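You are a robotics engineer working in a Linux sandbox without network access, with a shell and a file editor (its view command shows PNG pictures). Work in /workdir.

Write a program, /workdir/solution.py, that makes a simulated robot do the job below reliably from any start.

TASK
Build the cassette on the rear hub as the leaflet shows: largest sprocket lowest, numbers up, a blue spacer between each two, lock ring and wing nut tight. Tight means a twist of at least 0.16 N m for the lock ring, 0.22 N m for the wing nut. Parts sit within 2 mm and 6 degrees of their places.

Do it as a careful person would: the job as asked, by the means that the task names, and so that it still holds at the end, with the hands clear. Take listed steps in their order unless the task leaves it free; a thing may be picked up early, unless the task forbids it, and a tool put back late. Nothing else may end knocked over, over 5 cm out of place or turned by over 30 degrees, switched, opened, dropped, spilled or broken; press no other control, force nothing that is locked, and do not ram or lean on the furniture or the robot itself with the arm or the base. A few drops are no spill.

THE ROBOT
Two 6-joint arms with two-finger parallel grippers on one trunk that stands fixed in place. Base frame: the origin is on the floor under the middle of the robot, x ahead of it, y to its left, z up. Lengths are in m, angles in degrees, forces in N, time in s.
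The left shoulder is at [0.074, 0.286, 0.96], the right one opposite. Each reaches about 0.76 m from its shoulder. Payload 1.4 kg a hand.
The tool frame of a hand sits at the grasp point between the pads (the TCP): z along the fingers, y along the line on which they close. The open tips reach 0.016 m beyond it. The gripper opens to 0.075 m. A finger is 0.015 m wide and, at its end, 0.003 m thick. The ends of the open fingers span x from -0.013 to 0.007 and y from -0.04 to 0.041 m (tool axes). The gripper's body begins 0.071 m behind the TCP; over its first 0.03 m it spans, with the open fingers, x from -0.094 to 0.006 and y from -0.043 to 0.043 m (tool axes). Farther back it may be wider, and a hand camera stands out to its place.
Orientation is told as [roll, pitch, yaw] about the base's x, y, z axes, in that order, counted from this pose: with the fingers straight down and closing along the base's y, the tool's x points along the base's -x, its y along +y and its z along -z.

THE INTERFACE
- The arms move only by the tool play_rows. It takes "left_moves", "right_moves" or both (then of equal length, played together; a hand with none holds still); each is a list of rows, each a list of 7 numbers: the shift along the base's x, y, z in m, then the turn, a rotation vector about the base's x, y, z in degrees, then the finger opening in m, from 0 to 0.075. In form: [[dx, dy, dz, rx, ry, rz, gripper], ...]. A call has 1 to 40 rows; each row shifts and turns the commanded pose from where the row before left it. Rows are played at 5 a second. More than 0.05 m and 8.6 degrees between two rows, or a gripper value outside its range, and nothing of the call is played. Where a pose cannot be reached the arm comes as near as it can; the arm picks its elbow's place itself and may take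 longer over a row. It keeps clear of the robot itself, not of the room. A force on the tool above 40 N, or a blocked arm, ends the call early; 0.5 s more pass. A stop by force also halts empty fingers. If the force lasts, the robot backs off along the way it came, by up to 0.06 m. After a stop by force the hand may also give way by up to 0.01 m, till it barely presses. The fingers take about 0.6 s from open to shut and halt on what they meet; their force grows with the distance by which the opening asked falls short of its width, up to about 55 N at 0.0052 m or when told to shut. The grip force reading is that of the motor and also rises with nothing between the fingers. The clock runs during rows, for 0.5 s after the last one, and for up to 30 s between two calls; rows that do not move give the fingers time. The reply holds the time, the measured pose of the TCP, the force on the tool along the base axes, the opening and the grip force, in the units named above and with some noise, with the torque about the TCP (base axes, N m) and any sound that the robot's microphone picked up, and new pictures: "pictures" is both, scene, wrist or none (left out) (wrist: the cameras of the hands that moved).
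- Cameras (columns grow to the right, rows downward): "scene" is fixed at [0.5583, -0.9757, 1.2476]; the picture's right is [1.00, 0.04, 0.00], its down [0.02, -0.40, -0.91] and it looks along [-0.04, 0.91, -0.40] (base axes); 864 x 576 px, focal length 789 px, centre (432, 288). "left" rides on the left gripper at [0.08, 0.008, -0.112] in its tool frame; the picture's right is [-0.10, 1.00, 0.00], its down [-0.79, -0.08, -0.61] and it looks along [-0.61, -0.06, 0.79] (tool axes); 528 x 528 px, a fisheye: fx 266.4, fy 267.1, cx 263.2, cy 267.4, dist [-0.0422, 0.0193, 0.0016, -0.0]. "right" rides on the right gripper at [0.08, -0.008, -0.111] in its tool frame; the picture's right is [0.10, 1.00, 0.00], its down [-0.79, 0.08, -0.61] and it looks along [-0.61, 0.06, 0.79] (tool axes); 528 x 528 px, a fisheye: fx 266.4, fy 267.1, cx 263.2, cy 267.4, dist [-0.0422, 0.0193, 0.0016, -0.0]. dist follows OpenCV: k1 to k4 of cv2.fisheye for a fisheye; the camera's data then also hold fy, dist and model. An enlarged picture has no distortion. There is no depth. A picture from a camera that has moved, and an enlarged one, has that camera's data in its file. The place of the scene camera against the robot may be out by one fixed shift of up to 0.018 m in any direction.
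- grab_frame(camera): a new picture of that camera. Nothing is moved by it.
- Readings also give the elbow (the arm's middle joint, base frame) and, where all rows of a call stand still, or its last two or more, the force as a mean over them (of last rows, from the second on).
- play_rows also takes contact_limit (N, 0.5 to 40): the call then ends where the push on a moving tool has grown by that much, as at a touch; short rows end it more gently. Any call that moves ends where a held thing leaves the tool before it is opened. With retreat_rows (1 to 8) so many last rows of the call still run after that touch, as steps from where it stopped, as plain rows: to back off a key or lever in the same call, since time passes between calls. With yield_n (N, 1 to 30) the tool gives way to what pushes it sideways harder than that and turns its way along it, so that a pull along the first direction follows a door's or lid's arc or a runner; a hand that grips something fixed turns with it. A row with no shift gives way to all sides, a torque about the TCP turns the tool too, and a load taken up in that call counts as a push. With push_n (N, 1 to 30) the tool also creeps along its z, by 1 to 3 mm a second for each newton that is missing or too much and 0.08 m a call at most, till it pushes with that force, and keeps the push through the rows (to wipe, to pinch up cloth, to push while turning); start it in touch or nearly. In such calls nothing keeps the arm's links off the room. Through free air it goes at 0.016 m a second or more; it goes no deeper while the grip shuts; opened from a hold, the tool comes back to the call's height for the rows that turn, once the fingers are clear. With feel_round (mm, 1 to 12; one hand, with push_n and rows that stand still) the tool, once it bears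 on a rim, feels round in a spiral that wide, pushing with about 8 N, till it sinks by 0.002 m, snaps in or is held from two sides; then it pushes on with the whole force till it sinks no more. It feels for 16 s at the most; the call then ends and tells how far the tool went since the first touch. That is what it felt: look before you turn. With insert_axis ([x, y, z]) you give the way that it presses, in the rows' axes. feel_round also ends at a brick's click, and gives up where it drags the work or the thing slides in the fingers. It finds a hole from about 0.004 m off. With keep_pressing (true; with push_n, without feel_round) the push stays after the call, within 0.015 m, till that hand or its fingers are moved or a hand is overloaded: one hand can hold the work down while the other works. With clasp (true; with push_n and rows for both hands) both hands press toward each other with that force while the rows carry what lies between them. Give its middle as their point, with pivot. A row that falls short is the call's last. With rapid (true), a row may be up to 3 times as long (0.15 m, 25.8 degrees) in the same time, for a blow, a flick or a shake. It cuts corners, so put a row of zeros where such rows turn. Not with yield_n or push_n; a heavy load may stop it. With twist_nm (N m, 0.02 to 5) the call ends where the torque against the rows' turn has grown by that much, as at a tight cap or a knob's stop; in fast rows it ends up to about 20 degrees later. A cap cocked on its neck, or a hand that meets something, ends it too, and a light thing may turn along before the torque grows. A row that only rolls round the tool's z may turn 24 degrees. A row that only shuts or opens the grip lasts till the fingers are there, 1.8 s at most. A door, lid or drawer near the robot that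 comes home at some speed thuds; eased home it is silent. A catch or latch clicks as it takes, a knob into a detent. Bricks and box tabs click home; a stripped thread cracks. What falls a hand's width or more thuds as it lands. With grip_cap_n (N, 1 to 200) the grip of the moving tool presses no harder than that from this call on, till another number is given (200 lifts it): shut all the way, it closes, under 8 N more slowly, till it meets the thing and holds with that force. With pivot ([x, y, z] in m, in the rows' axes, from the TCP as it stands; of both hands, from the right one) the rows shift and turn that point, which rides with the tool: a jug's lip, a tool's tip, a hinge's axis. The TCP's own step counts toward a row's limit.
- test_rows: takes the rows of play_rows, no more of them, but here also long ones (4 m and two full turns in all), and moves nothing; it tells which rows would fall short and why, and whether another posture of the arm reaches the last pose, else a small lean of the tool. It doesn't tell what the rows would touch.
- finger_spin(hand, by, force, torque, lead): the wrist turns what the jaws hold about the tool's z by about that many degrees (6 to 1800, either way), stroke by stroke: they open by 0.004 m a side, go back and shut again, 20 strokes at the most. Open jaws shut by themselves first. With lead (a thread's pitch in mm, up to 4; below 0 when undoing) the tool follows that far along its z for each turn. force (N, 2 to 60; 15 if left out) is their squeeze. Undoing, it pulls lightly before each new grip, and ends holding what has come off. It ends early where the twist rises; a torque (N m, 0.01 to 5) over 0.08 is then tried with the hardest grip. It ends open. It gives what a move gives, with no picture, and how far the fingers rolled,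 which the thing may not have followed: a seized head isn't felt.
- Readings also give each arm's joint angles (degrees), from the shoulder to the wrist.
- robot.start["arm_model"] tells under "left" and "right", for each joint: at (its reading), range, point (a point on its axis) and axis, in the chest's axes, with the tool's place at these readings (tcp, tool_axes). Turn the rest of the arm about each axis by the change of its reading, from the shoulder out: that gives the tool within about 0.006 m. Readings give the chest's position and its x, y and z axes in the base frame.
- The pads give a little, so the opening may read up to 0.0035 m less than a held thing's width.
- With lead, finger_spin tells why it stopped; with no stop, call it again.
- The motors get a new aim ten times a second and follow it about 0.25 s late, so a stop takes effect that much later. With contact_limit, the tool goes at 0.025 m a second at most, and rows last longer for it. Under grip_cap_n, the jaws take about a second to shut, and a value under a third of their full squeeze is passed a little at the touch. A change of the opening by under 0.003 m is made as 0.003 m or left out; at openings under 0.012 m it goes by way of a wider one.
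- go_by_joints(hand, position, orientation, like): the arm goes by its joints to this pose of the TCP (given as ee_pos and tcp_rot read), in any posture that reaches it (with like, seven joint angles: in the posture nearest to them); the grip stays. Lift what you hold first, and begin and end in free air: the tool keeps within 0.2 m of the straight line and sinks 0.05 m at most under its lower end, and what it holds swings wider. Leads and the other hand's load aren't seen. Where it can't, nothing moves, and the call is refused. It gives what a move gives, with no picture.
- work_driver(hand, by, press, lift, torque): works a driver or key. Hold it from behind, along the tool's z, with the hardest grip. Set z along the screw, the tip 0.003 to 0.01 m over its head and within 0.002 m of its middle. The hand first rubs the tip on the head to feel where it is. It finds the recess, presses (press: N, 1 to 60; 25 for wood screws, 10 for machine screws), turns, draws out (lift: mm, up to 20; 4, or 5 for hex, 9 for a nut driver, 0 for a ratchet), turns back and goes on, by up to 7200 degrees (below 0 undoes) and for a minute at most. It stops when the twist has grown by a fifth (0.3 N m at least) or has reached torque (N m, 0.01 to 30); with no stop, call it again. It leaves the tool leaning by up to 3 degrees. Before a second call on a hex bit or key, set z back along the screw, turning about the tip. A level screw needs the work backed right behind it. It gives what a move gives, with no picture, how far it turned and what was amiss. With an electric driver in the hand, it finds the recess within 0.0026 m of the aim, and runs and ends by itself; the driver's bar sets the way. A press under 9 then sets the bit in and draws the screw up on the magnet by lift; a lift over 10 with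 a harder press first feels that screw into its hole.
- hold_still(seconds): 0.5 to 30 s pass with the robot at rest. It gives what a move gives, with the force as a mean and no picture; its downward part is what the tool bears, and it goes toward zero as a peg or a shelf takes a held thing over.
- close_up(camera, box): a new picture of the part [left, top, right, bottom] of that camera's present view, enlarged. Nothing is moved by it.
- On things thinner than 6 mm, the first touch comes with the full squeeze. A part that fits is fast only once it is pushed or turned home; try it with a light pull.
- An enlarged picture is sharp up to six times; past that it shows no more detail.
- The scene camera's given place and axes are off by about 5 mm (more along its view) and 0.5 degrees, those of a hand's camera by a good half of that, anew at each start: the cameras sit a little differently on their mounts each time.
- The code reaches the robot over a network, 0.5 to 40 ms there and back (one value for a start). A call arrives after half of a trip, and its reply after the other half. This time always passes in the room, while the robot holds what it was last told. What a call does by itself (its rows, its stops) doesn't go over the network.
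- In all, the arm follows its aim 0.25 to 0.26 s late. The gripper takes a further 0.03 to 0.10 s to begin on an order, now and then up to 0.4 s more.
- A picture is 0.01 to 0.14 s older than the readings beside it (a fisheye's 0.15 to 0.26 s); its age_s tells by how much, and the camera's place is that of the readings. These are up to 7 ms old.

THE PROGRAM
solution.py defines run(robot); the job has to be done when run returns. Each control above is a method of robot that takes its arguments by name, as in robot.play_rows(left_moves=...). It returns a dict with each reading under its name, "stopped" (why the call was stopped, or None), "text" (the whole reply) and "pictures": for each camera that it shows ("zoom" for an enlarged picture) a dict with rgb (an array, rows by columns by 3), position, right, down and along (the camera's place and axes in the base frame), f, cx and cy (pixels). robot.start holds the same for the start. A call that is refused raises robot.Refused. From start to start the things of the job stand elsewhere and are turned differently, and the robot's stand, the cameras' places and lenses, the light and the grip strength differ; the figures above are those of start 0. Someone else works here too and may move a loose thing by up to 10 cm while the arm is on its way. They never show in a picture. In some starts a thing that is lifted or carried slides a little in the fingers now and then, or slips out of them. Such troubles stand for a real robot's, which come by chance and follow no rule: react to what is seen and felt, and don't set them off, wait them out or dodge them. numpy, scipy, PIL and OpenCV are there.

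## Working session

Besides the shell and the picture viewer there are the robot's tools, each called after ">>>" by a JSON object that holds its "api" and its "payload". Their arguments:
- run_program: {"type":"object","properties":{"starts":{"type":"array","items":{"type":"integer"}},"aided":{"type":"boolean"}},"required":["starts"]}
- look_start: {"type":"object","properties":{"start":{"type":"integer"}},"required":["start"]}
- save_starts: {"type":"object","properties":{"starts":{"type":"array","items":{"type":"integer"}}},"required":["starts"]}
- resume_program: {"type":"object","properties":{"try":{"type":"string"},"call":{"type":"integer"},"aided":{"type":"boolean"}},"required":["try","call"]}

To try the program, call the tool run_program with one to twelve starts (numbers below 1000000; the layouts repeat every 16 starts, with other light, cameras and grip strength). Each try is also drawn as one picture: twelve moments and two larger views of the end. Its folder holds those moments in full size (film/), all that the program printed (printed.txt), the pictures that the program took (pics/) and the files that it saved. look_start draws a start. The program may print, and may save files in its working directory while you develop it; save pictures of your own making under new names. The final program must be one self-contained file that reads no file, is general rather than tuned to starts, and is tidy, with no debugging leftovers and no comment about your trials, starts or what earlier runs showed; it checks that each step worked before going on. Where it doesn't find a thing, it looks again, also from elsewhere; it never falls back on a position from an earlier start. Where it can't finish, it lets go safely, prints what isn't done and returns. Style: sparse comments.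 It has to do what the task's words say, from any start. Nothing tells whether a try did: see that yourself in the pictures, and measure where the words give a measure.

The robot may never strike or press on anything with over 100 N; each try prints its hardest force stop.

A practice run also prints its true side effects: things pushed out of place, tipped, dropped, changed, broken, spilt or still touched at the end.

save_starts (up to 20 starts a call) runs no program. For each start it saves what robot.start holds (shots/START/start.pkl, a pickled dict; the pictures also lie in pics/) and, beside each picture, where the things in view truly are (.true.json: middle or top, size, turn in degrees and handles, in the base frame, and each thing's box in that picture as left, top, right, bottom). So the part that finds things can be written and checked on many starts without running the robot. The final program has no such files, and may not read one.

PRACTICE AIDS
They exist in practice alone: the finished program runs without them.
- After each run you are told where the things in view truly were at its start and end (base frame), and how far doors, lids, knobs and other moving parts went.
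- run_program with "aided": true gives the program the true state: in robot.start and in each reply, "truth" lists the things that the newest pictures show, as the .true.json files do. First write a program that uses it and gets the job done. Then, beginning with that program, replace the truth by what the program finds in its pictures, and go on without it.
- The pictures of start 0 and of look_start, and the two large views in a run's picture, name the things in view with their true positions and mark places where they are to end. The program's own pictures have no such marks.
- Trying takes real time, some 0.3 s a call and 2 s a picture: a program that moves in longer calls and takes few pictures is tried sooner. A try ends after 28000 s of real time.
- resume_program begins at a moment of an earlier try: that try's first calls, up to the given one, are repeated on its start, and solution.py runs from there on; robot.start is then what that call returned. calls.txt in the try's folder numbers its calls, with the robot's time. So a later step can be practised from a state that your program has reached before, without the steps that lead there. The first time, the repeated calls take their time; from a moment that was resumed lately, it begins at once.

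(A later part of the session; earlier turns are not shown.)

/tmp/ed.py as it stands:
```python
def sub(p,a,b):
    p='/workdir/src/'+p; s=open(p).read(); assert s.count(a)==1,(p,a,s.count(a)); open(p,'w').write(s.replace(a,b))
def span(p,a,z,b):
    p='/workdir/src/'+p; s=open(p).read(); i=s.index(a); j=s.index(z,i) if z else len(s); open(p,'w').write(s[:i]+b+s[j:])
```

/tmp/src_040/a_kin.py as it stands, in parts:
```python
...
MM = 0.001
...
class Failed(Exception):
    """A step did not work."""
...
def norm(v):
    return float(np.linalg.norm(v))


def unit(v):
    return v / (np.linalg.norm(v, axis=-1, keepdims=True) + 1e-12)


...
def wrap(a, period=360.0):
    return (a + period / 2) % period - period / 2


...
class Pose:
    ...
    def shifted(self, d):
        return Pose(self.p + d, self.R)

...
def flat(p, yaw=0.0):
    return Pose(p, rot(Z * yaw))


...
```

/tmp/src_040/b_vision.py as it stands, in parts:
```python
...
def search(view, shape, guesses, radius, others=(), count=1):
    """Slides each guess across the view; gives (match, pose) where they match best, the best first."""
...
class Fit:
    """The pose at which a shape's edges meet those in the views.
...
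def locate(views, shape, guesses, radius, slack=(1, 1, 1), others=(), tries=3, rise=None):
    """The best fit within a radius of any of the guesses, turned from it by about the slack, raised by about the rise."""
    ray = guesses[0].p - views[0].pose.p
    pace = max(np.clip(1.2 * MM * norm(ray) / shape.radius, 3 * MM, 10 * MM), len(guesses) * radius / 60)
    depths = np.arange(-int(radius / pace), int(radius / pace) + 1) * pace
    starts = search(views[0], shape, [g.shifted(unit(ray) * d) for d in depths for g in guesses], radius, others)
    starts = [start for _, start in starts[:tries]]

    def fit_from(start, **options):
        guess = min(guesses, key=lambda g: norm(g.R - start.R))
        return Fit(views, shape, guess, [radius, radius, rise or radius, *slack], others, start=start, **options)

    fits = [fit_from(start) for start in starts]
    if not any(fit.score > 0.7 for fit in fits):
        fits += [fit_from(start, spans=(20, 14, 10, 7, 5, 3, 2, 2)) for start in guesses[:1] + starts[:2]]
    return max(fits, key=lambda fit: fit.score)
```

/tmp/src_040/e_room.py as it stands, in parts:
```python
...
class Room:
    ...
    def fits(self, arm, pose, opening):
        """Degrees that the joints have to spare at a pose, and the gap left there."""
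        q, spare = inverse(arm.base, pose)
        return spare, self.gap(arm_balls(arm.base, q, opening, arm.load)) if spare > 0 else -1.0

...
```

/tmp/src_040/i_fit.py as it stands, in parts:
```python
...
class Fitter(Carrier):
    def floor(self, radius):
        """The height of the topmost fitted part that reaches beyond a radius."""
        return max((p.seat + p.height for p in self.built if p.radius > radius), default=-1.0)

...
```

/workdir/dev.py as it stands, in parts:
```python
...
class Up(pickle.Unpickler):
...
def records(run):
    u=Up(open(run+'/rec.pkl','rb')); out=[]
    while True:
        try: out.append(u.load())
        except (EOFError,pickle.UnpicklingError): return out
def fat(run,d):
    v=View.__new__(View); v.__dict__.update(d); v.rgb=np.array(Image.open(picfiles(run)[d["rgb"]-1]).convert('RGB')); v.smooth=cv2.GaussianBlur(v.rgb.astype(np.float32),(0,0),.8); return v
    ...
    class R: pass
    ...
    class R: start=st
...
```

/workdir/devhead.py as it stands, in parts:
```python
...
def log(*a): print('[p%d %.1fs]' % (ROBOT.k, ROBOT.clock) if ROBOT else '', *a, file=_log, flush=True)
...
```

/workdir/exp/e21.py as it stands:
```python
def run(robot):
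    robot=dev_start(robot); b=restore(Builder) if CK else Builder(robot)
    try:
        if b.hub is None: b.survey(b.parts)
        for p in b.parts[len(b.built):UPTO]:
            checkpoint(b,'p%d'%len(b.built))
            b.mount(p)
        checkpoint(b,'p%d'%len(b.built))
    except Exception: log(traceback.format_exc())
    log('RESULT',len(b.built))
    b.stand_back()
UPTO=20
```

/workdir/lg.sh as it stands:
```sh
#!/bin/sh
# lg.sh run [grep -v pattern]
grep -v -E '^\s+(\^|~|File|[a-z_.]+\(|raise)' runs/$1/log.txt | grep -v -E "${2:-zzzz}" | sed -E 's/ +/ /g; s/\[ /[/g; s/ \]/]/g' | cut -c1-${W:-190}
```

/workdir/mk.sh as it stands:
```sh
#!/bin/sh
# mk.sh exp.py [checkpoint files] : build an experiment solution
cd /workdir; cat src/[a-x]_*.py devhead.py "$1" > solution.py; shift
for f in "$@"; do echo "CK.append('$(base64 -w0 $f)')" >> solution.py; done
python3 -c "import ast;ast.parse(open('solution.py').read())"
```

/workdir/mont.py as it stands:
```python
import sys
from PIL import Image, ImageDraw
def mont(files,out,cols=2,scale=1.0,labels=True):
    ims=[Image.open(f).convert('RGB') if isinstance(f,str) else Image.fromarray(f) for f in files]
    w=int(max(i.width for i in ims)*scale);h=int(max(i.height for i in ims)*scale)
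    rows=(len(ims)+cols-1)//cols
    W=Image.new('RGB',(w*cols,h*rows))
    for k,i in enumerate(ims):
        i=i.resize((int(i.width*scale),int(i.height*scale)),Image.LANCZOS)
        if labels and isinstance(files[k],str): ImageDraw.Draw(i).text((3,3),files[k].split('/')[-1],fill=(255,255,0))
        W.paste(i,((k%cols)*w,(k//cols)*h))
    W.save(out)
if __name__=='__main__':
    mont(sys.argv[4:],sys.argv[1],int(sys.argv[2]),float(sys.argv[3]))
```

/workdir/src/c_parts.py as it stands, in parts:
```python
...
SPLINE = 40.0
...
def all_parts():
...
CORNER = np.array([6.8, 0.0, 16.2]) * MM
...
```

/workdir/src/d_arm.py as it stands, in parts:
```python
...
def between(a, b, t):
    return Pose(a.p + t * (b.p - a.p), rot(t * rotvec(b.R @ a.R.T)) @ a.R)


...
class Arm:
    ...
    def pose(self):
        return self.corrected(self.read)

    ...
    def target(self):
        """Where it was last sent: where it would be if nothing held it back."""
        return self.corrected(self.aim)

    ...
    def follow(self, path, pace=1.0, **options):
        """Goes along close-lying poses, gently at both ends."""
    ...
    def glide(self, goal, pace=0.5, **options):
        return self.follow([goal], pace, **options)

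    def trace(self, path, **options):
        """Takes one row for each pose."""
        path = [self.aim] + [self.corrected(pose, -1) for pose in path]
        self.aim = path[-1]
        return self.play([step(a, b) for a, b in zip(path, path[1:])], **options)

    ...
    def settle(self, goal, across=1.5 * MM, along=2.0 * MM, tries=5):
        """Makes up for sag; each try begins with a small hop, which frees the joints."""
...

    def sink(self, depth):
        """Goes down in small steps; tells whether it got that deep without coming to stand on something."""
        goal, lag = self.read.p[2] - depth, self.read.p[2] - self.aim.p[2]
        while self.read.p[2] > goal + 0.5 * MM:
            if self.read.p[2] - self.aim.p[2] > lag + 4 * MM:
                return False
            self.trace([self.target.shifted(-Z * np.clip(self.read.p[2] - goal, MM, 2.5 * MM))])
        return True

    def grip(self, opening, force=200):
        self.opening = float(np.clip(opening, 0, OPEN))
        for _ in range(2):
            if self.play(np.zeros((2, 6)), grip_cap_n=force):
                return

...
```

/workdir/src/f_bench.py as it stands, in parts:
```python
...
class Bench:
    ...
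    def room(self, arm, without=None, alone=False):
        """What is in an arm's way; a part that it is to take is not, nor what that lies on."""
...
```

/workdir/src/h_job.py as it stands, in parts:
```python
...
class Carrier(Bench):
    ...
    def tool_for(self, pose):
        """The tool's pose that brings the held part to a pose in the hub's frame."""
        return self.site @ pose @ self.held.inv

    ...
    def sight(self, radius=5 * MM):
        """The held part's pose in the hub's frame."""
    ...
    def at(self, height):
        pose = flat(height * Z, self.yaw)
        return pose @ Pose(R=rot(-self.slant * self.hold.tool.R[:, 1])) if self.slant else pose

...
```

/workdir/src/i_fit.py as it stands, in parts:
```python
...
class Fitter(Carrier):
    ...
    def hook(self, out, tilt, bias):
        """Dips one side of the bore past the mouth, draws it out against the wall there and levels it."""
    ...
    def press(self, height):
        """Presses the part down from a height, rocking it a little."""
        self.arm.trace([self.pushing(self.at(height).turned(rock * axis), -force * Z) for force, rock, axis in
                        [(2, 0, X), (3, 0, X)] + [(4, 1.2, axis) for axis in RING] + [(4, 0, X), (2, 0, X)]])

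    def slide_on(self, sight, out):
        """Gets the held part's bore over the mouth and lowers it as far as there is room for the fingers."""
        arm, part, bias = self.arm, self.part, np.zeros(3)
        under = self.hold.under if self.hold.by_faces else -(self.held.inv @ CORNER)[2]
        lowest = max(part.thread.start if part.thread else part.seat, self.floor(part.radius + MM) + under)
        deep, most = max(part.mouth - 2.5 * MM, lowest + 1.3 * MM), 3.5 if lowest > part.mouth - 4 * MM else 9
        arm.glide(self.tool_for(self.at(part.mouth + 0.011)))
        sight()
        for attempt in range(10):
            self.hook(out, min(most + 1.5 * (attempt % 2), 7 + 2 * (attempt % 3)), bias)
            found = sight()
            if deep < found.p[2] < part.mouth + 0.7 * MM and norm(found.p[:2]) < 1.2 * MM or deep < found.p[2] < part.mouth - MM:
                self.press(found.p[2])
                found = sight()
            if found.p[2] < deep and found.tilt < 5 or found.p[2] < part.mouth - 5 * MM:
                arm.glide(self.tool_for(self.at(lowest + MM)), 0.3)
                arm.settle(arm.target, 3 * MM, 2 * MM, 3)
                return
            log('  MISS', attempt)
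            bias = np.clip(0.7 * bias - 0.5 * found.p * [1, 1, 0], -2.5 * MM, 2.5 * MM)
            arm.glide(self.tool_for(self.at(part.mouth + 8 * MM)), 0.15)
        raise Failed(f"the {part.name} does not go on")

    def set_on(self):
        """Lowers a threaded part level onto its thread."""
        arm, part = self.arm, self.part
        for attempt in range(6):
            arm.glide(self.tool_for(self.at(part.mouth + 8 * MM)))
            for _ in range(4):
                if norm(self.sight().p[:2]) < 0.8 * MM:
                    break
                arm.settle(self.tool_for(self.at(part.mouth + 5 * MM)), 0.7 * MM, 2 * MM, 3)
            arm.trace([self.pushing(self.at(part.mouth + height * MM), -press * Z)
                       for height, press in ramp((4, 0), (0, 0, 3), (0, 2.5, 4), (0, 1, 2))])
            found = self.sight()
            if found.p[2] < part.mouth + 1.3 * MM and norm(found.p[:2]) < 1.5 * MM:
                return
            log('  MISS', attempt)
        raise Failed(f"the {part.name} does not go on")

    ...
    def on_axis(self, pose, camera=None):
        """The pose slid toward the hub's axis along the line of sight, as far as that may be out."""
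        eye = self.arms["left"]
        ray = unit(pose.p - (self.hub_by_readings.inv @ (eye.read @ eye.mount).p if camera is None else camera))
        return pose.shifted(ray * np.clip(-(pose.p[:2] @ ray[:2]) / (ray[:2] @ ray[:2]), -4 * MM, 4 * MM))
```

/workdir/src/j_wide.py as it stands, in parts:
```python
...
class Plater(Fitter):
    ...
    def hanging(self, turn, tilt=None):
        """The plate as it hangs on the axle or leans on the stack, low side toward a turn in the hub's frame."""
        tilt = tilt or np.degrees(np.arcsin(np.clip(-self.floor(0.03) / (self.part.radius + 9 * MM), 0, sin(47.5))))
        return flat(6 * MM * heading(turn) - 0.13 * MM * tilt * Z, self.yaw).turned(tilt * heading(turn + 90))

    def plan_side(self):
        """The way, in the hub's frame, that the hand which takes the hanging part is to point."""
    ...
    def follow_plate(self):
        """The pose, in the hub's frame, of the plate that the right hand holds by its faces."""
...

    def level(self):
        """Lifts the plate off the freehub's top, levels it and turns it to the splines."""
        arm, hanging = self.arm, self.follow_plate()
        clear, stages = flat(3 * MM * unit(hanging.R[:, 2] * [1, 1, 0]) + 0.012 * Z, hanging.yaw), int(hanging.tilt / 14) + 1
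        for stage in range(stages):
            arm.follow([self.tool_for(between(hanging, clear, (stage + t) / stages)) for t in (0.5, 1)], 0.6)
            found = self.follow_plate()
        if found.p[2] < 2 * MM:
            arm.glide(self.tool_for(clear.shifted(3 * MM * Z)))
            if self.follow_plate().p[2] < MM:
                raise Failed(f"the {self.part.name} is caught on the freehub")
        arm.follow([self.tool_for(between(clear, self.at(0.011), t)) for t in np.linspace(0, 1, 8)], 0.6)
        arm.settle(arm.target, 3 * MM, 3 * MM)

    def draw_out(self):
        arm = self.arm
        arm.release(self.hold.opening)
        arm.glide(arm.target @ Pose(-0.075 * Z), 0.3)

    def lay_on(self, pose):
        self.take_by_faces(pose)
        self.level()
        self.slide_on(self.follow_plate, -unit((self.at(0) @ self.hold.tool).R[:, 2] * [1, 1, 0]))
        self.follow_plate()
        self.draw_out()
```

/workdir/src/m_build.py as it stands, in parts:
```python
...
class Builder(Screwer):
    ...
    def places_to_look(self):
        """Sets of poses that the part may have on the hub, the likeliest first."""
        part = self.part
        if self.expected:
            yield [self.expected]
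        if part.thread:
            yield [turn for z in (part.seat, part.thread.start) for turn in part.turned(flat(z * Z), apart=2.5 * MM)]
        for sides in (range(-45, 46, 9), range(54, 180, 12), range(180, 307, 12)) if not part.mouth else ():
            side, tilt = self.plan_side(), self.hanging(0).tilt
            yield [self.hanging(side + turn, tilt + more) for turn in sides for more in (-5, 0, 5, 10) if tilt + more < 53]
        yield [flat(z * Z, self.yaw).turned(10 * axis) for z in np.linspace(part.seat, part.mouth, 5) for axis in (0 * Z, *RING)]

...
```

```bash
cd /workdir && cat > /tmp/f.py <<'E'
from dev import *
import collections
part=all_parts()[1]
for s in (320,322,325,327,328,329):
    run='runs/044_start%d'%s; R=[r for r in records(run) if r['where']=='find<find' and len(r['guess'])>200 and len(r['guess'])<400 and r['score']<.5]
    for r in R[:1]:
        v=fat(run,r['views'][0]); t=time.time()
        st=search(v,r['shape'],r['guess'],0.007,r['a'][2]); t1=time.time()-t
        out=[]
        for m,p in st[:14]:
            f=Fit([v],r['shape'],p,[.007]*3+[4,4,8],r['a'][2]); g=Fit([v],r['shape'],p,[.007]*3+[4,4,8],r['a'][2],spans=(20,14,10,7,5,3,2,2))
            out.append('%.2f:%.2f/%.2f'%(m,f.score,g.score))
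        print(s,r['views'][0]['rgb'],len(r['guess']),'%.1fs %.1fs'%(t1,time.time()-t),' '.join(out))
E
python3 - < /tmp/f.py
```

```text
320 112 308 4.8s 7.6s 0.21:0.26/0.26 0.21:0.20/0.19 0.20:0.24/0.26 0.19:0.18/0.19 0.19:0.24/0.32 0.18:0.16/0.17 0.18:0.24/0.90 0.17:0.27/0.30 0.17:0.28/0.90 0.17:0.26/0.52 0.17:0.21/0.24 0.16:0.21/0.17 0.16:0.23/0.27 0.16:0.17/0.18
322 93 308 4.8s 7.7s 0.10:0.15/0.17 0.10:0.14/0.17 0.10:0.11/0.14 0.09:0.12/0.14 0.09:0.13/0.14 0.09:0.15/0.17 0.09:0.16/0.17 0.09:0.15/0.16 0.09:0.15/0.18 0.09:0.14/0.15 0.09:0.13/0.13 0.09:0.15/0.19 0.09:0.14/0.11 0.08:0.16/0.15
325 105 308 4.8s 7.6s 0.12:0.17/0.19 0.12:0.19/0.20 0.12:0.17/0.17 0.11:0.22/0.19 0.11:0.17/0.16 0.11:0.18/0.24 0.11:0.18/0.20 0.11:0.18/0.19 0.11:0.21/0.20 0.11:0.21/0.21 0.11:0.16/0.17 0.11:0.19/0.21 0.11:0.19/0.18 0.10:0.17/0.17
327 94 308 4.9s 7.6s 0.16:0.18/0.18 0.16:0.27/0.26 0.15:0.26/0.23 0.15:0.26/0.24 0.14:0.18/0.19 0.14:0.15/0.16 0.14:0.18/0.17 0.14:0.22/0.23 0.13:0.21/0.19 0.13:0.18/0.18 0.13:0.23/0.24 0.13:0.17/0.21 0.13:0.19/0.22 0.13:0.20/0.21
328 94 308 4.6s 6.9s 0.15:0.20/0.23 0.14:0.22/0.21 0.13:0.19/0.20 0.13:0.18/0.18 0.13:0.22/0.24 0.13:0.19/0.19 0.12:0.19/0.22 0.12:0.17/0.18 0.12:0.18/0.17 0.12:0.19/0.18 0.12:0.18/0.20 0.11:0.21/0.18 0.11:0.16/0.18 0.11:0.16/0.16
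329 96 308 4.2s 6.9s 0.09:0.15/0.17 0.09:0.12/0.14 0.09:0.15/0.18 0.09:0.14/0.12 0.09:0.14/0.15 0.08:0.14/0.13 0.08:0.14/0.16 0.08:0.14/0.13 0.08:0.16/0.15 0.08:0.14/0.17 0.08:0.14/0.15 0.08:0.16/0.13 0.08:0.11/0.15 0.08:0.13/0.13
```

```bash
cd /workdir && cat > /tmp/e.py <<'E'
exec(open('/workdir/ed.py').read())
sub('b_vision.py','''    starts = search(views[0], shape, [g.shifted(unit(ray) * d) for d in depths for g in guesses], radius, others)
    starts = [start for _, start in starts[:tries]]
''','''    starts = search(views[0], shape, [g.shifted(unit(ray) * d) for d in depths for g in guesses], radius, others)
    starts = [start for _, start in starts]
''')
sub('b_vision.py','''    fits = [fit_from(start) for start in starts]
    if not any(fit.score > 0.7 for fit in fits):
        fits += [fit_from(start, spans=(20, 14, 10, 7, 5, 3, 2, 2)) for start in guesses[:1] + starts[:2]]
''','''    fits = [fit_from(start) for start in starts[:tries]]
    for start in guesses[:1] + starts[:2 + len(guesses) // 20]:
        if not any(fit.score > 0.7 for fit in fits):
            fits.append(fit_from(start, spans=(20, 14, 10, 7, 5, 3, 2, 2)))
''')
span('d_arm.py','    def sink(','    def grip(','''    def sink(self, depth):
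        """Goes down in small steps; tells whether it got that deep without coming to stand on something."""
        goal, lag = self.read.p[2] - depth, self.read.p[2] - self.aim.p[2]
        while self.read.p[2] > goal + 0.5 * MM:
            if self.read.p[2] - self.aim.p[2] > lag + 10 * MM:
                self.trace([self.target.shifted(5 * MM * Z)])
                return False
            self.trace([self.target.shifted(-Z * np.clip(self.read.p[2] - goal, 1.5 * MM, 2.5 * MM))])
        return True

''')
span('i_fit.py','    def slide_on(','    def set_on(','''    def slide_on(self, sight, out, begun=False):
        """Gets the held part's bore over the mouth, unless it is there, and lowers it as far as the fingers have room."""
        arm, part, bias = self.arm, self.part, np.zeros(3)
        under = self.hold.under if self.hold.by_faces else -(self.held.inv @ CORNER)[2]
        lowest = max(part.thread.start if part.thread else part.seat, self.floor(part.radius + MM) + under)
        deep, most = max(part.mouth - 2.5 * MM, lowest + 1.3 * MM), 3.5 if lowest > part.mouth - 4 * MM else 9

        def is_on(pose):
            return pose.p[2] < deep and pose.tilt < 5 or pose.p[2] < part.mouth - 5 * MM

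        if not begun:
            arm.glide(self.tool_for(self.at(part.mouth + 0.011)))
            sight()
        for attempt in range(10):
            if attempt or not begun:
                self.hook(out, min(most + 1.5 * (attempt % 2), 7 + 2 * (attempt % 3)), bias)
            found = sight()
            if not is_on(found) and found.p[2] < part.mouth + (0.7 * MM if norm(found.p[:2]) < 1.2 * MM else -MM):
                self.press(found.p[2])
                found = sight()
            if is_on(found):
                arm.glide(self.tool_for(self.at(lowest + MM)), 0.3)
                arm.settle(arm.target, 3 * MM, 2 * MM, 3)
                return
            log('  MISS', attempt)
            bias = np.clip(0.7 * bias - 0.5 * found.p * [1, 1, 0], -2.5 * MM, 2.5 * MM)
            arm.glide(self.tool_for(self.at(part.mouth + 8 * MM)), 0.15)
        raise Failed(f"the {part.name} does not go on")

''')
span('j_wide.py','    def level(','    def draw_out(','''    def level(self):
        """Levels the plate, lifts it off the freehub's top and turns it to the splines; tells if it went on instead."""
        arm = self.arm
        first = found = self.follow_plate()
        clear, stages = flat(3 * MM * unit(first.R[:, 2] * [1, 1, 0]) + 0.012 * Z, first.yaw), int(first.tilt / 14) + 1
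        for stage in range(stages + 1):
            if found.p[2] < -2.3 * MM and found.tilt < 14 and norm(self.on_axis(found).p[:2]) < 1.5 * MM:
                self.yaw = found.yaw - wrap(found.yaw, SPLINE) * bool(self.part.period)
                arm.glide(self.tool_for(self.at(found.p[2])), 0.3)
                return True
            if stage < stages:
                arm.follow([self.tool_for(between(first, clear, (stage + t) / stages)) for t in (0.5, 1)], 0.6)
                found = self.follow_plate()
        arm.settle(self.tool_for(clear), 4 * MM, 3 * MM, 3)
        if self.follow_plate().p[2] < 2 * MM:
            raise Failed(f"the {self.part.name} is caught on the freehub")
        arm.follow([self.tool_for(between(clear, self.at(0.011), t)) for t in np.linspace(0, 1, 8)], 0.6)
        arm.settle(arm.target, 3 * MM, 3 * MM)
        return False

''')
sub('j_wide.py','''        self.level()
        self.slide_on(self.follow_plate, -unit((self.at(0) @ self.hold.tool).R[:, 2] * [1, 1, 0]))
''','''        begun = self.level()
        self.slide_on(self.follow_plate, -unit((self.at(0) @ self.hold.tool).R[:, 2] * [1, 1, 0]), begun)
''')
span('m_build.py','        for sides in (range(-45','        yield [flat(z * Z, self.yaw)','''        for first, last in ((-50, 50), (50, 180), (180, 310)) if not part.mouth else ():
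            side, tilts = self.plan_side(), np.arange(4, min(self.hanging(0).tilt + 13, 53), 5)
            yield [self.hanging(side + turn, tilt) for tilt in tilts[::-1] for turn in np.arange(first, last, 260 / tilt)]
''')
E
python3 /tmp/e.py; ls runs/044_start320/ck* runs/044_start32[1-9]/ck*p1*; grep -n "settle" runs/044_start328/log.txt | sed -n 1,6p
```

```text
runs/044_start320/ck_212_p1.pkl
runs/044_start320/ck_88_p0.pkl
runs/044_start321/ck_175_p1.pkl
runs/044_start322/ck_160_p1.pkl
runs/044_start325/ck_179_p1.pkl
runs/044_start326/ck_220_p1.pkl
runs/044_start327/ck_166_p1.pkl
runs/044_start328/ck_172_p1.pkl
runs/044_start329/ck_180_p1.pkl
5:[p59 76.6s]       settle 0 [ 1.37 -0.64 -0.09 -0.05 -0.37 -0.05]
6:[p59 78.5s]       settle 1 [-0.23 -0.54  0.61 -0.29  0.18 -0.01]
17:[p63 98.3s]       settle 0 [-1.05 -1.24 -0.68 -0.04  0.27  0.1 ]
18:[p63 100.2s]       settle 1 [-0.95 -0.44  0.12 -0.07  0.18 -0.1 ]
22:[p65 116.7s]       settle 0 [-0.35 -3.6  -5.46 -0.65  0.16  0.32]
23:[p65 118.6s]       settle 1 [ 0.55 -1.8  -0.26 -0.22  0.14 -0.06]
```

```bash
cd /workdir && ./mk.sh exp/e21.py
```

```text
(no output)
```

>>> {"api": "run_program", "payload": {"starts": [336,337,338,341,342,343,344,345], "aided": true}}

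```text
start 336: the program ran to its end; ended at 628 s after 562 calls; force stops 0; side effects: none; picture: runs/045_start336/film.png
truly, at the start (base frame, m): rear hub middle [0.544, 0.0, 0.829], turned -90.0 degrees; spoke guard middle [0.65, 0.346, 0.762], turned -88.0 degrees; thirty-two tooth sprocket middle [0.655, 0.186, 0.762], turned -88.0 degrees; spacer middle [0.535, -0.211, 0.764], turned -90.0 degrees; twenty-eight tooth sprocket middle [0.49, 0.346, 0.762], turned -88.0 degrees; spacer middle [0.535, -0.291, 0.764], turned -90.0 degrees; twenty-four tooth sprocket middle [0.489, 0.181, 0.762], turned -88.0 degrees; spacer middle [0.435, -0.126, 0.764], turned -90.0 degrees; twenty-one tooth sprocket middle [0.618, -0.137, 0.762], turned -90.0 degrees; spacer middle [0.46, -0.196, 0.764], turned -90.0 degrees; eighteen tooth sprocket middle [0.622, -0.367, 0.762], turned -90.0 degrees; spacer middle [0.468, -0.266, 0.764], turned -90.0 degrees; sixteen tooth sprocket middle [0.625, -0.255, 0.762], turned -90.0 degrees; spacer middle [0.455, -0.336, 0.764], turned -90.0 degrees; fourteen tooth sprocket middle [0.512, -0.127, 0.762], turned -90.0 degrees; spacer middle [0.388, -0.181, 0.764], turned -90.0 degrees
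truly, at the end (base frame, m): rear hub middle [0.544, 0.0, 0.829], turned -90.0 degrees; spoke guard middle [0.544, 0.0, 0.857], turned -89.0 degrees; thirty-two tooth sprocket middle [0.552, 0.006, 0.885], turned -127.0 degrees; spacer middle [0.535, -0.211, 0.764], turned -90.0 degrees; twenty-eight tooth sprocket middle [0.49, 0.346, 0.762], turned -88.0 degrees; spacer middle [0.535, -0.291, 0.764], turned -90.0 degrees; twenty-four tooth sprocket middle [0.489, 0.181, 0.762], turned -88.0 degrees; spacer middle [0.435, -0.126, 0.764], turned -90.0 degrees; twenty-one tooth sprocket middle [0.618, -0.137, 0.762], turned -90.0 degrees; spacer middle [0.46, -0.196, 0.764], turned -90.0 degrees; eighteen tooth sprocket middle [0.622, -0.367, 0.762], turned -90.0 degrees; spacer middle [0.468, -0.266, 0.764], turned -90.0 degrees; sixteen tooth sprocket middle [0.625, -0.255, 0.762], turned -90.0 degrees; spacer middle [0.455, -0.336, 0.764], turned -90.0 degrees; fourteen tooth sprocket middle [0.512, -0.127, 0.762], turned -90.0 degrees; spacer middle [0.388, -0.181, 0.764], turned -90.0 degrees

start 337: the program ran to its end; ended at 606 s after 532 calls; force stops 0; side effects: none; picture: runs/045_start337/film.png
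truly, at the start (base frame, m): rear hub middle [0.54, 0.05, 0.829], turned -90.0 degrees; spoke guard middle [0.581, 0.41, 0.762], turned -96.0 degrees; thirty-two tooth sprocket middle [0.564, 0.251, 0.762], turned -96.0 degrees; spacer middle [0.539, -0.162, 0.764], turned -89.0 degrees; twenty-eight tooth sprocket middle [0.423, 0.432, 0.762], turned -96.0 degrees; spacer middle [0.539, -0.242, 0.764], turned -89.0 degrees; twenty-four tooth sprocket middle [0.399, 0.269, 0.762], turned -96.0 degrees; spacer middle [0.438, -0.078, 0.764], turned -89.0 degrees; twenty-one tooth sprocket middle [0.621, -0.087, 0.762], turned -89.0 degrees; spacer middle [0.463, -0.147, 0.764], turned -89.0 degrees; eighteen tooth sprocket middle [0.627, -0.317, 0.762], turned -89.0 degrees; spacer middle [0.472, -0.217, 0.764], turned -89.0 degrees; sixteen tooth sprocket middle [0.629, -0.205, 0.762], turned -89.0 degrees; spacer middle [0.46, -0.288, 0.764], turned -89.0 degrees; fourteen tooth sprocket middle [0.515, -0.078, 0.762], turned -89.0 degrees; spacer middle [0.391, -0.133, 0.764], turned -89.0 degrees
truly, at the end (base frame, m): rear hub middle [0.54, 0.05, 0.829], turned -90.0 degrees; spoke guard middle [0.54, 0.05, 0.853], turned -110.0 degrees; thirty-two tooth sprocket middle [0.546, 0.054, 0.889], turned -134.0 degrees; spacer middle [0.539, -0.162, 0.764], turned -89.0 degrees; twenty-eight tooth sprocket middle [0.424, 0.432, 0.762], turned -96.0 degrees; spacer middle [0.539, -0.242, 0.764], turned -89.0 degrees; twenty-four tooth sprocket middle [0.399, 0.269, 0.762], turned -96.0 degrees; spacer middle [0.438, -0.078, 0.764], turned -89.0 degrees; twenty-one tooth sprocket middle [0.621, -0.087, 0.762], turned -89.0 degrees; spacer middle [0.463, -0.147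, 0.764], turned -89.0 degrees; eighteen tooth sprocket middle [0.627, -0.317, 0.762], turned -89.0 degrees; spacer middle [0.472, -0.217, 0.764], turned -89.0 degrees; sixteen tooth sprocket middle [0.629, -0.205, 0.762], turned -89.0 degrees; spacer middle [0.46, -0.288, 0.764], turned -89.0 degrees; fourteen tooth sprocket middle [0.515, -0.078, 0.762], turned -89.0 degrees; spacer middle [0.391, -0.133, 0.764], turned -89.0 degrees

start 338: the program ran to its end; ended at 2239 s after 1555 calls; force stops 0; side effects: none; picture: runs/045_start338/film.png
truly, at the start (base frame, m): rear hub middle [0.49, 0.2, 0.829], turned -90.0 degrees; spoke guard middle [0.584, 0.533, 0.762], turned -89.0 degrees; thirty-two tooth sprocket middle [0.587, 0.373, 0.762], turned -89.0 degrees; spacer middle [0.485, -0.011, 0.764], turned -90.0 degrees; twenty-eight tooth sprocket middle [0.425, 0.536, 0.762], turned -89.0 degrees; spacer middle [0.485, -0.091, 0.764], turned -90.0 degrees; twenty-four tooth sprocket middle [0.421, 0.37, 0.762], turned -89.0 degrees; spacer middle [0.385, 0.074, 0.764], turned -90.0 degrees; twenty-one tooth sprocket middle [0.568, 0.063, 0.762], turned -90.0 degrees; spacer middle [0.41, 0.004, 0.764], turned -90.0 degrees; eighteen tooth sprocket middle [0.572, -0.167, 0.762], turned -90.0 degrees; spacer middle [0.418, -0.066, 0.764], turned -90.0 degrees; sixteen tooth sprocket middle [0.575, -0.055, 0.762], turned -90.0 degrees; spacer middle [0.405, -0.136, 0.764], turned -90.0 degrees; fourteen tooth sprocket middle [0.462, 0.073, 0.762], turned -90.0 degrees; spacer middle [0.338, 0.019, 0.764], turned -90.0 degrees
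truly, at the end (base frame, m): rear hub middle [0.49, 0.2, 0.829], turned -90.0 degrees; spoke guard middle [0.49, 0.2, 0.853], turned -109.0 degrees; thirty-two tooth sprocket middle [0.491, 0.201, 0.855], turned -129.0 degrees; spacer middle [0.49, 0.199, 0.885], turned -61.0 degrees; twenty-eight tooth sprocket middle [0.491, 0.201, 0.86], turned -130.0 degrees; spacer middle [0.49, 0.199, 0.881], turned -60.0 degrees; twenty-four tooth sprocket middle [0.491, 0.201, 0.864], turned -131.0 degrees; spacer middle [0.49, 0.2, 0.857], turned -70.0 degrees; twenty-one tooth sprocket middle [0.491, 0.201, 0.869], turned -131.0 degrees; spacer middle [0.49, 0.199, 0.876], turned -60.0 degrees; eighteen tooth sprocket middle [0.489, 0.201, 0.874], turned -51.0 degrees; spacer middle [0.49, 0.199, 0.872], turned -54.0 degrees; sixteen tooth sprocket middle [0.49, 0.201, 0.878], turned -90.0 degrees; spacer middle [0.491, 0.2, 0.862], turned -51.0 degrees; fourteen tooth sprocket middle [0.49, 0.201, 0.883], turned -90.0 degrees; spacer middle [0.49, 0.199, 0.867], turned -53.0 degrees

start 341: the program ran to its end; ended at 2073 s after 1577 calls; force stops 0; side effects: none; picture: runs/045_start341/film.png
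truly, at the start (base frame, m): rear hub middle [0.438, 0.152, 0.829], turned -88.0 degrees; spoke guard middle [0.568, 0.498, 0.762], turned -90.0 degrees; thirty-two tooth sprocket middle [0.569, 0.338, 0.762], turned -90.0 degrees; spacer middle [0.435, -0.061, 0.764], turned -90.0 degrees; twenty-eight tooth sprocket middle [0.41, 0.503, 0.762], turned -90.0 degrees; spacer middle [0.435, -0.141, 0.764], turned -90.0 degrees; twenty-four tooth sprocket middle [0.403, 0.338, 0.762], turned -90.0 degrees; spacer middle [0.335, 0.024, 0.764], turned -90.0 degrees; twenty-one tooth sprocket middle [0.518, 0.013, 0.762], turned -90.0 degrees; spacer middle [0.36, -0.046, 0.764], turned -90.0 degrees; eighteen tooth sprocket middle [0.522, -0.217, 0.762], turned -90.0 degrees; spacer middle [0.368, -0.116, 0.764], turned -90.0 degrees; sixteen tooth sprocket middle [0.525, -0.105, 0.762], turned -90.0 degrees; spacer middle [0.355, -0.186, 0.764], turned -90.0 degrees; fourteen tooth sprocket middle [0.412, 0.023, 0.762], turned -90.0 degrees; spacer middle [0.288, -0.031, 0.764], turned -90.0 degrees
truly, at the end (base frame, m): rear hub middle [0.439, 0.152, 0.829], turned -88.0 degrees; spoke guard middle [0.439, 0.152, 0.853], turned -104.0 degrees; thirty-two tooth sprocket middle [0.44, 0.153, 0.855], turned -128.0 degrees; spacer middle [0.439, 0.151, 0.876], turned -68.0 degrees; twenty-eight tooth sprocket middle [0.439, 0.154, 0.86], turned -88.0 degrees; spacer middle [0.439, 0.151, 0.862], turned -61.0 degrees; twenty-four tooth sprocket middle [0.439, 0.153, 0.864], turned -88.0 degrees; spacer middle [0.439, 0.152, 0.885], turned -67.0 degrees; twenty-one tooth sprocket middle [0.439, 0.153, 0.869], turned -88.0 degrees; spacer middle [0.439, 0.151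, 0.872], turned -62.0 degrees; eighteen tooth sprocket middle [0.437, 0.152, 0.874], turned -8.0 degrees; spacer middle [0.439, 0.151, 0.857], turned -59.0 degrees; sixteen tooth sprocket middle [0.438, 0.153, 0.878], turned -48.0 degrees; spacer middle [0.439, 0.152, 0.867], turned -50.0 degrees; fourteen tooth sprocket middle [0.439, 0.153, 0.883], turned -87.0 degrees; spacer middle [0.439, 0.151, 0.881], turned -60.0 degrees

start 342: the program ran to its end; ended at 548 s after 516 calls; force stops 0; side effects: none; picture: runs/045_start342/film.png
truly, at the start (base frame, m): rear hub middle [0.575, 0.15, 0.829], turned 164.0 degrees; spoke guard middle [0.583, 0.476, 0.762], turned -95.0 degrees; thirty-two tooth sprocket middle [0.57, 0.316, 0.762], turned -95.0 degrees; spacer middle [0.557, -0.064, 0.764], turned -90.0 degrees; twenty-eight tooth sprocket middle [0.425, 0.494, 0.762], turned -95.0 degrees; spacer middle [0.558, -0.144, 0.764], turned -90.0 degrees; twenty-four tooth sprocket middle [0.404, 0.33, 0.762], turned -95.0 degrees; spacer middle [0.457, 0.02, 0.764], turned -90.0 degrees; twenty-one tooth sprocket middle [0.64, 0.01, 0.762], turned -90.0 degrees; spacer middle [0.482, -0.05, 0.764], turned -90.0 degrees; eighteen tooth sprocket middle [0.645, -0.22, 0.762], turned -90.0 degrees; spacer middle [0.49, -0.12, 0.764], turned -90.0 degrees; sixteen tooth sprocket middle [0.647, -0.108, 0.762], turned -90.0 degrees; spacer middle [0.478, -0.19, 0.764], turned -90.0 degrees; fourteen tooth sprocket middle [0.534, 0.019, 0.762], turned -90.0 degrees; spacer middle [0.41, -0.035, 0.764], turned -90.0 degrees
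truly, at the end (base frame, m): rear hub middle [0.575, 0.149, 0.829], turned 164.0 degrees; spoke guard middle [0.575, 0.149, 0.853], turned -103.0 degrees; thirty-two tooth sprocket middle [0.579, 0.151, 0.889], turned -108.0 degrees; spacer middle [0.557, -0.064, 0.764], turned -90.0 degrees; twenty-eight tooth sprocket middle [0.425, 0.494, 0.762], turned -95.0 degrees; spacer middle [0.558, -0.144, 0.764], turned -90.0 degrees; twenty-four tooth sprocket middle [0.404, 0.33, 0.762], turned -95.0 degrees; spacer middle [0.457, 0.02, 0.764], turned -90.0 degrees; twenty-one tooth sprocket middle [0.64, 0.01, 0.762], turned -90.0 degrees; spacer middle [0.482, -0.05, 0.764], turned -90.0 degrees; eighteen tooth sprocket middle [0.645, -0.22, 0.762], turned -90.0 degrees; spacer middle [0.49, -0.12, 0.764], turned -90.0 degrees; sixteen tooth sprocket middle [0.647, -0.108, 0.762], turned -90.0 degrees; spacer middle [0.478, -0.19, 0.764], turned -90.0 degrees; fourteen tooth sprocket middle [0.534, 0.019, 0.762], turned -90.0 degrees; spacer middle [0.41, -0.035, 0.764], turned -90.0 degrees

start 343: the program crashed; ended at 535 s after 431 calls; force stops 0; side effects: none; picture: runs/045_start343/film.png
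truly, at the start (base frame, m): rear hub middle [0.39, 0.15, 0.829], turned -90.0 degrees; spoke guard middle [0.429, 0.489, 0.762], turned -99.0 degrees; thirty-two tooth sprocket middle [0.405, 0.331, 0.762], turned -99.0 degrees; spacer middle [0.424, -0.062, 0.764], turned -92.0 degrees; twenty-eight tooth sprocket middle [0.272, 0.517, 0.762], turned -99.0 degrees; spacer middle [0.421, -0.142, 0.764], turned -92.0 degrees; twenty-four tooth sprocket middle [0.241, 0.355, 0.762], turned -99.0 degrees; spacer middle [0.327, 0.026, 0.764], turned -92.0 degrees; twenty-one tooth sprocket middle [0.509, 0.01, 0.762], turned -92.0 degrees; spacer middle [0.349, -0.044, 0.764], turned -92.0 degrees; eighteen tooth sprocket middle [0.506, -0.221, 0.762], turned -92.0 degrees; spacer middle [0.355, -0.115, 0.764], turned -92.0 degrees; sixteen tooth sprocket middle [0.512, -0.109, 0.762], turned -92.0 degrees; spacer middle [0.34, -0.184, 0.764], turned -92.0 degrees; fourteen tooth sprocket middle [0.403, 0.022, 0.762], turned -92.0 degrees; spacer middle [0.278, -0.027, 0.764], turned -92.0 degrees
truly, at the end (base frame, m): rear hub middle [0.39, 0.15, 0.829], turned -90.0 degrees; spoke guard middle [0.39, 0.15, 0.855], turned -114.0 degrees; thirty-two tooth sprocket middle [0.387, 0.151, 0.888], turned -137.0 degrees; spacer middle [0.424, -0.062, 0.764], turned -92.0 degrees; twenty-eight tooth sprocket middle [0.272, 0.517, 0.762], turned -99.0 degrees; spacer middle [0.421, -0.142, 0.764], turned -92.0 degrees; twenty-four tooth sprocket middle [0.241, 0.355, 0.762], turned -99.0 degrees; spacer middle [0.327, 0.026, 0.764], turned -92.0 degrees; twenty-one tooth sprocket middle [0.509, 0.01, 0.762], turned -92.0 degrees; spacer middle [0.349, -0.044,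 0.764], turned -92.0 degrees; eighteen tooth sprocket middle [0.506, -0.221, 0.762], turned -92.0 degrees; spacer middle [0.355, -0.115, 0.764], turned -92.0 degrees; sixteen tooth sprocket middle [0.512, -0.109, 0.762], turned -92.0 degrees; spacer middle [0.34, -0.184, 0.764], turned -92.0 degrees; fourteen tooth sprocket middle [0.403, 0.022, 0.762], turned -92.0 degrees; spacer middle [0.278, -0.027, 0.764], turned -92.0 degrees
Traceback (most recent call last):
  File "solution.py", line 2013, in run
    b.stand_back()
    ~~~~~~~~~~~~^^
  File "solution.py", line 1900, in stand_back
    move()
    ~~~~^^
  File "solution.py", line 1875, in free_hand
    arm.release(max(arm.opening, self.hold.opening))
                                 ^^^^^^^^^^^^^^^^^
AttributeError: 'NoneType' object has no attribute 'opening'

start 344: the program ran to its end; ended at 2502 s after 1851 calls; force stops 0; side effects: none; picture: runs/045_start344/film.png
truly, at the start (base frame, m): rear hub middle [0.44, 0.15, 0.829], turned -90.0 degrees; spoke guard middle [0.501, 0.504, 0.762], turned -86.0 degrees; thirty-two tooth sprocket middle [0.514, 0.345, 0.762], turned -86.0 degrees; spacer middle [0.428, -0.067, 0.764], turned -89.0 degrees; twenty-eight tooth sprocket middle [0.342, 0.497, 0.762], turned -86.0 degrees; spacer middle [0.429, -0.147, 0.764], turned -89.0 degrees; twenty-four tooth sprocket middle [0.348, 0.332, 0.762], turned -86.0 degrees; spacer middle [0.327, 0.017, 0.764], turned -89.0 degrees; twenty-one tooth sprocket middle [0.51, 0.008, 0.762], turned -89.0 degrees; spacer middle [0.353, -0.053, 0.764], turned -89.0 degrees; eighteen tooth sprocket middle [0.516, -0.222, 0.762], turned -89.0 degrees; spacer middle [0.361, -0.122, 0.764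], turned -89.0 degrees; sixteen tooth sprocket middle [0.518, -0.11, 0.762], turned -89.0 degrees; spacer middle [0.349, -0.193, 0.764], turned -89.0 degrees; fourteen tooth sprocket middle [0.404, 0.017, 0.762], turned -89.0 degrees; spacer middle [0.28, -0.038, 0.764], turned -89.0 degrees
truly, at the end (base frame, m): rear hub middle [0.44, 0.149, 0.829], turned -89.0 degrees; spoke guard middle [0.44, 0.149, 0.853], turned -104.0 degrees; thirty-two tooth sprocket middle [0.439, 0.151, 0.855], turned -89.0 degrees; spacer middle [0.44, 0.149, 0.885], turned -57.0 degrees; twenty-eight tooth sprocket middle [0.44, 0.151, 0.86], turned -90.0 degrees; spacer middle [0.44, 0.149, 0.867], turned -58.0 degrees; twenty-four tooth sprocket middle [0.44, 0.151, 0.864], turned -89.0 degrees; spacer middle [0.44, 0.149, 0.876], turned -57.0 degrees; twenty-one tooth sprocket middle [0.44, 0.15, 0.869], turned -90.0 degrees; spacer middle [0.44, 0.149, 0.881], turned -57.0 degrees; eighteen tooth sprocket middle [0.438, 0.149, 0.874], turned -10.0 degrees; spacer middle [0.44, 0.149, 0.862], turned -59.0 degrees; sixteen tooth sprocket middle [0.439, 0.15, 0.878], turned -50.0 degrees; spacer middle [0.44, 0.149, 0.857], turned -48.0 degrees; fourteen tooth sprocket middle [0.44, 0.15, 0.883], turned -89.0 degrees; spacer middle [0.44, 0.149, 0.872], turned -58.0 degrees

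start 345: the program ran to its end; ended at 2536 s after 1762 calls; force stops 0; side effects: none; picture: runs/045_start345/film.png
truly, at the start (base frame, m): rear hub middle [0.49, 0.1, 0.829], turned -90.0 degrees; spoke guard middle [0.562, 0.437, 0.762], turned -96.0 degrees; thirty-two tooth sprocket middle [0.547, 0.278, 0.762], turned -96.0 degrees; spacer middle [0.499, -0.112, 0.764], turned -87.0 degrees; twenty-eight tooth sprocket middle [0.405, 0.458, 0.762], turned -96.0 degrees; spacer middle [0.503, -0.192, 0.764], turned -87.0 degrees; twenty-four tooth sprocket middle [0.381, 0.294, 0.762], turned -96.0 degrees; spacer middle [0.395, -0.032, 0.764], turned -87.0 degrees; twenty-one tooth sprocket middle [0.579, -0.034, 0.762], turned -87.0 degrees; spacer middle [0.423, -0.101, 0.764], turned -87.0 degrees; eighteen tooth sprocket middle [0.593, -0.264, 0.762], turned -87.0 degrees; spacer middle [0.435, -0.17, 0.764], turned -87.0 degrees; sixteen tooth sprocket middle [0.591, -0.152, 0.762], turned -87.0 degrees; spacer middle [0.425, -0.241, 0.764], turned -87.0 degrees; fourteen tooth sprocket middle [0.472, -0.03, 0.762], turned -87.0 degrees; spacer middle [0.351, -0.089, 0.764], turned -87.0 degrees
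truly, at the end (base frame, m): rear hub middle [0.49, 0.1, 0.829], turned -90.0 degrees; spoke guard middle [0.49, 0.1, 0.853], turned -90.0 degrees; thirty-two tooth sprocket middle [0.49, 0.102, 0.855], turned -89.0 degrees; spacer middle [0.49, 0.099, 0.876], turned -82.0 degrees; twenty-eight tooth sprocket middle [0.49, 0.102, 0.86], turned -90.0 degrees; spacer middle [0.491, 0.099, 0.881], turned -58.0 degrees; twenty-four tooth sprocket middle [0.49, 0.101, 0.864], turned -90.0 degrees; spacer middle [0.491, 0.099, 0.872], turned -71.0 degrees; twenty-one tooth sprocket middle [0.489, 0.101, 0.869], turned -51.0 degrees; spacer middle [0.49, 0.099, 0.862], turned -67.0 degrees; eighteen tooth sprocket middle [0.489, 0.101, 0.874], turned -51.0 degrees; spacer middle [0.491, 0.099, 0.867], turned -67.0 degrees; sixteen tooth sprocket middle [0.489, 0.101, 0.878], turned -51.0 degrees; spacer middle [0.49, 0.099, 0.885], turned -56.0 degrees; fourteen tooth sprocket middle [0.49, 0.101, 0.883], turned -92.0 degrees; spacer middle [0.49, 0.099, 0.857], turned -66.0 degrees
```

```bash
cd /workdir; for s in 336 337 342 343; do echo "#### $s"; W=110 ./lg.sh 045_start$s 'settle| site |close|held|FOOT| at |TRUTH|sank| w ' | sed -n '/32-tooth sprocket left/,$p' | sed -E 's/ hub \[[^]]*\]//; s/\[p([0-9]+) [0-9.]+s\]/\1/; s/eye //; s/yaw //; s/tilt //' | grep -v -E '^[0-9]+ 0\.[0-4]' | head -16; done
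```

```text
#### 336
84 ===== 32-tooth sprocket left lean 40 320.0 slant 0
94 0.91 0.46 [-4.28 5.63 -3.45] -41.3 [-32.77 -17.6] [1.4 0.8 -2.3]
94 SEAT 32-tooth sprocket [-4.59 5.36 32.87] -41.3 [-32.77 -17.6]
97 0.90 0.45 [-4.09 6.35 -3.73] -41.6 [-33.6 -17.68] [-1.3 -1. 0.6
98 0.91 0.63 [-3.6 4.72 -2.56] -41.6 [-22.9 -12.28] [0.9 0.6 -0.4]
99 0.90 0.69 [-3.28 3.87 -1.18] -41.8 [-12.48 -6.71] [1.4 1.2 0.4]
100 0.90 0.69 [-3.08 3.13 0.05] -41.7 [-4.02 -2.61] [-0.8 -0.2 0.8
101 0.90 0.69 [-4.74 4.87 -0.9] -41.5 [-7.7 -4.52] [0.5 0.1 -0.1]
101 TROUBLE the 32-tooth sprocket is caught on the freehub
103 0.94 0.47 [-4.68 5.6 -4.22] -40.9 [-31.64 -19.81] [0.5 0.5 -1.
103 SEAT 32-tooth sprocket [-4.75 5.54 31.85] -40.9 [-31.64 -19.81]
106 0.91 0.43 [-4.32 5.42 -3.36] -41.5 [-32.79 -19.72] [-1.1 -0.6 0
107 0.92 0.65 [-4.2 5.18 -2.8] -41.7 [-22.63 -13.99] [1.1 -0.3 0.3
108 0.91 0.68 [-3.58 4.14 -1.08] -41.6 [-12.21 -7.89] [1.6 0.1 0.1
109 0.90 0.67 [-2.7 3.87 -0.08] -41.6 [-3.89 -2.52] [-0.2 -0.7 1.]
110 0.92 0.67 [-3.69 5.67 -0.7] -41.5 [-7.39 -4.15] [-0.6 -0.4 0.2
#### 337
79 ===== 32-tooth sprocket left lean 36 320.0 slant 0
88 0.89 0.46 [-6.68 3.26 -4.15] -38.9 [-14.42 -34.03] [1.8 0.8 -2.]
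88 SEAT 32-tooth sprocket [-5.14 4.88 29.99] -38.9 [-14.42 -34.03]
91 0.89 0.32 [-6.42 3.14 -3.45] -39.8 [-16.88 -34.06] [0.2 -0.1 1.1
92 0.90 0.66 [-6.88 2.93 -2.64] -40.9 [-12.09 -23.81] [-0.6 0. 0.9]
93 0.89 0.65 [-6.34 2.23 -1.06] -40.5 [-6.95 -12.44] [-0.7 0. -0.5
94 0.88 0.68 [-5.99 2.32 0.22] -40.3 [-2.82 -3.77] [-0.6 -0.6 1.1]
95 0.90 0.67 [-8.15 5.22 -0.68] -40.6 [-5.37 -6.93] [0.3 -0.6 -0.1
95 TROUBLE the 32-tooth sprocket is caught on the freehub
97 0.91 0.37 [-6.53 4.23 -4.37] -42.4 [-17.19 -31.02] [1. 0.1 -1.6]
97 SEAT 32-tooth sprocket [-5.56 5.26 30.47] -42.4 [-17.19 -31.02]
100 0.89 0.37 [-6.53 3.98 -3.99] -42.9 [-18.45 -31.12] [-2.1 -1.6 1
101 0.89 0.66 [-6.66 2.94 -1.9] -43.3 [-13.26 -21.69] [-0.2 0.7 0.
102 0.89 0.66 [-4.23 1.18 -0.49] -43.2 [-7.48 -11.59] [0.1 0.7 1.1
103 0.89 0.67 [-4. 1.79 0.08] -43.0 [-3.17 -3.85] [-0.3 0. 0.6]
104 0.89 0.69 [-5.66 4. 0.02] -42.8 [-6.34 -6.7] [-1.2 -0.1 -0.3]
#### 342
88 ===== 32-tooth sprocket left lean 36 80.0 slant 0
96 0.94 0.38 [-3.51 -6.04 -3.75] 80.4 [30.77 -20.04] [1. 0.6 -1.7
96 SEAT 32-tooth sprocket [-1.96 -6.5 33.64] 80.4 [30.77 -20.04]
99 0.93 0.42 [-4.01 -5.91 -3.95] 80.4 [30.56 -19.69] [-2.7 -2.1 0
100 0.91 0.41 [-3.5 -5.98 -2.32] 80.5 [20.36 -13.05] [2.1 2.3 -0.
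101 0.90 0.82 [-1.46 -4.78 -0.89] 80.6 [11.67 -7.01] [3.5 1.9 -0.
102 0.90 0.82 [0.14 -2.61 0.26] 80.5 [1.37 -1.08] [-0.1 0.5 0.9]
103 0.90 0.81 [0.1 -2. 0.18] 80.7 [1.4 -1.08] [-0.8 0.7 -0.8]
103 TROUBLE the 32-tooth sprocket is caught on the freehub
106 0.92 0.81 [-0.16 -2.37 -0.01] 80.7 [4.28 -2.73] [1.9 0.4 -0.6
106 SEAT 32-tooth sprocket [-0.71 -2.19 35.49] 80.7 [4.28 -2.73]
109 0.90 0.81 [-0.37 -2.38 -0.15] 80.7 [4.44 -3.21] [-1.8 -0.6 1.
110 0.91 0.85 [-0.65 -2.91 0.26] 81.2 [1.42 -0.98] [-1.5 -1.2 -0.
111 0.91 0.80 [-0.68 -2.24 0.28] 80.9 [1.28 -0.98] [-2.2 -1.4 -0.
111 TROUBLE the 32-tooth sprocket is caught on the freehub
113 0.90 0.82 [-0.65 -3.03 -0.37] 81.1 [5.79 -3.56] [1.1 0.5 -0.7
#### 343
79 ===== 32-tooth sprocket left lean 28 320.0 slant 0
87 0.93 0.41 [-5.57 1.54 -3.45] -40.0 [-13.14 -35.45] [0.8 0.6 -1.]
87 SEAT 32-tooth sprocket [-3.87 3.45 30.37] -40.0 [-13.14 -35.45]
90 0.92 0.35 [-5.73 1.4 -3.4] -39.7 [-12.69 -35.63] [-1.3 -2.5 -0.3]
91 0.93 0.65 [-8.02 0.84 -2.79] -39.4 [-8.13 -24.69] [-0.7 0.5 0.3]
92 0.90 0.67 [-5.91 1.06 -0.93] -39.8 [-4.75 -13.44] [1.4 2.4 -0.9]
93 0.91 0.69 [-4.85 0.35 0.12] -39.5 [-1.33 -2.98] [-1.7 -0.1 -0.6]
94 0.90 0.68 [-7.6 -2.01 1.27] -38.6 [-3.22 -4.59] [-0.2 0.1 0.1]
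94 TROUBLE the 32-tooth sprocket is caught on the freehub
97 0.85 0.47 [-7.66 -2.36 -3.32] -39.4 [9.09 -29.05] [-0.8 1.2 -1.8
97 SEAT 32-tooth sprocket [-5.64 -0.11 30.06] -39.4 [9.09 -29.05]
100 0.92 0.60 [-7.79 -2.31 -2.61] -39.6 [8.93 -30.23] [-1.3 -0.9 0.
101 0.84 0.65 [-8.83 -2.41 -1.48] -39.2 [5.95 -21.33] [-0.5 1.1 0.6
102 0.87 0.66 [-6.96 -2.25 -0.73] -39.6 [2.91 -11.93] [0. -0.1 0.5]
103 0.89 0.67 [-4.77 -1.3 0.78] -39.4 [-1.37 -2.82] [-1.2 -0.1 1.4]
104 0.88 0.69 [-6.49 -1.91 1.24] -38.9 [-2.87 -4.45] [0.8 -0.3 0.6]
```

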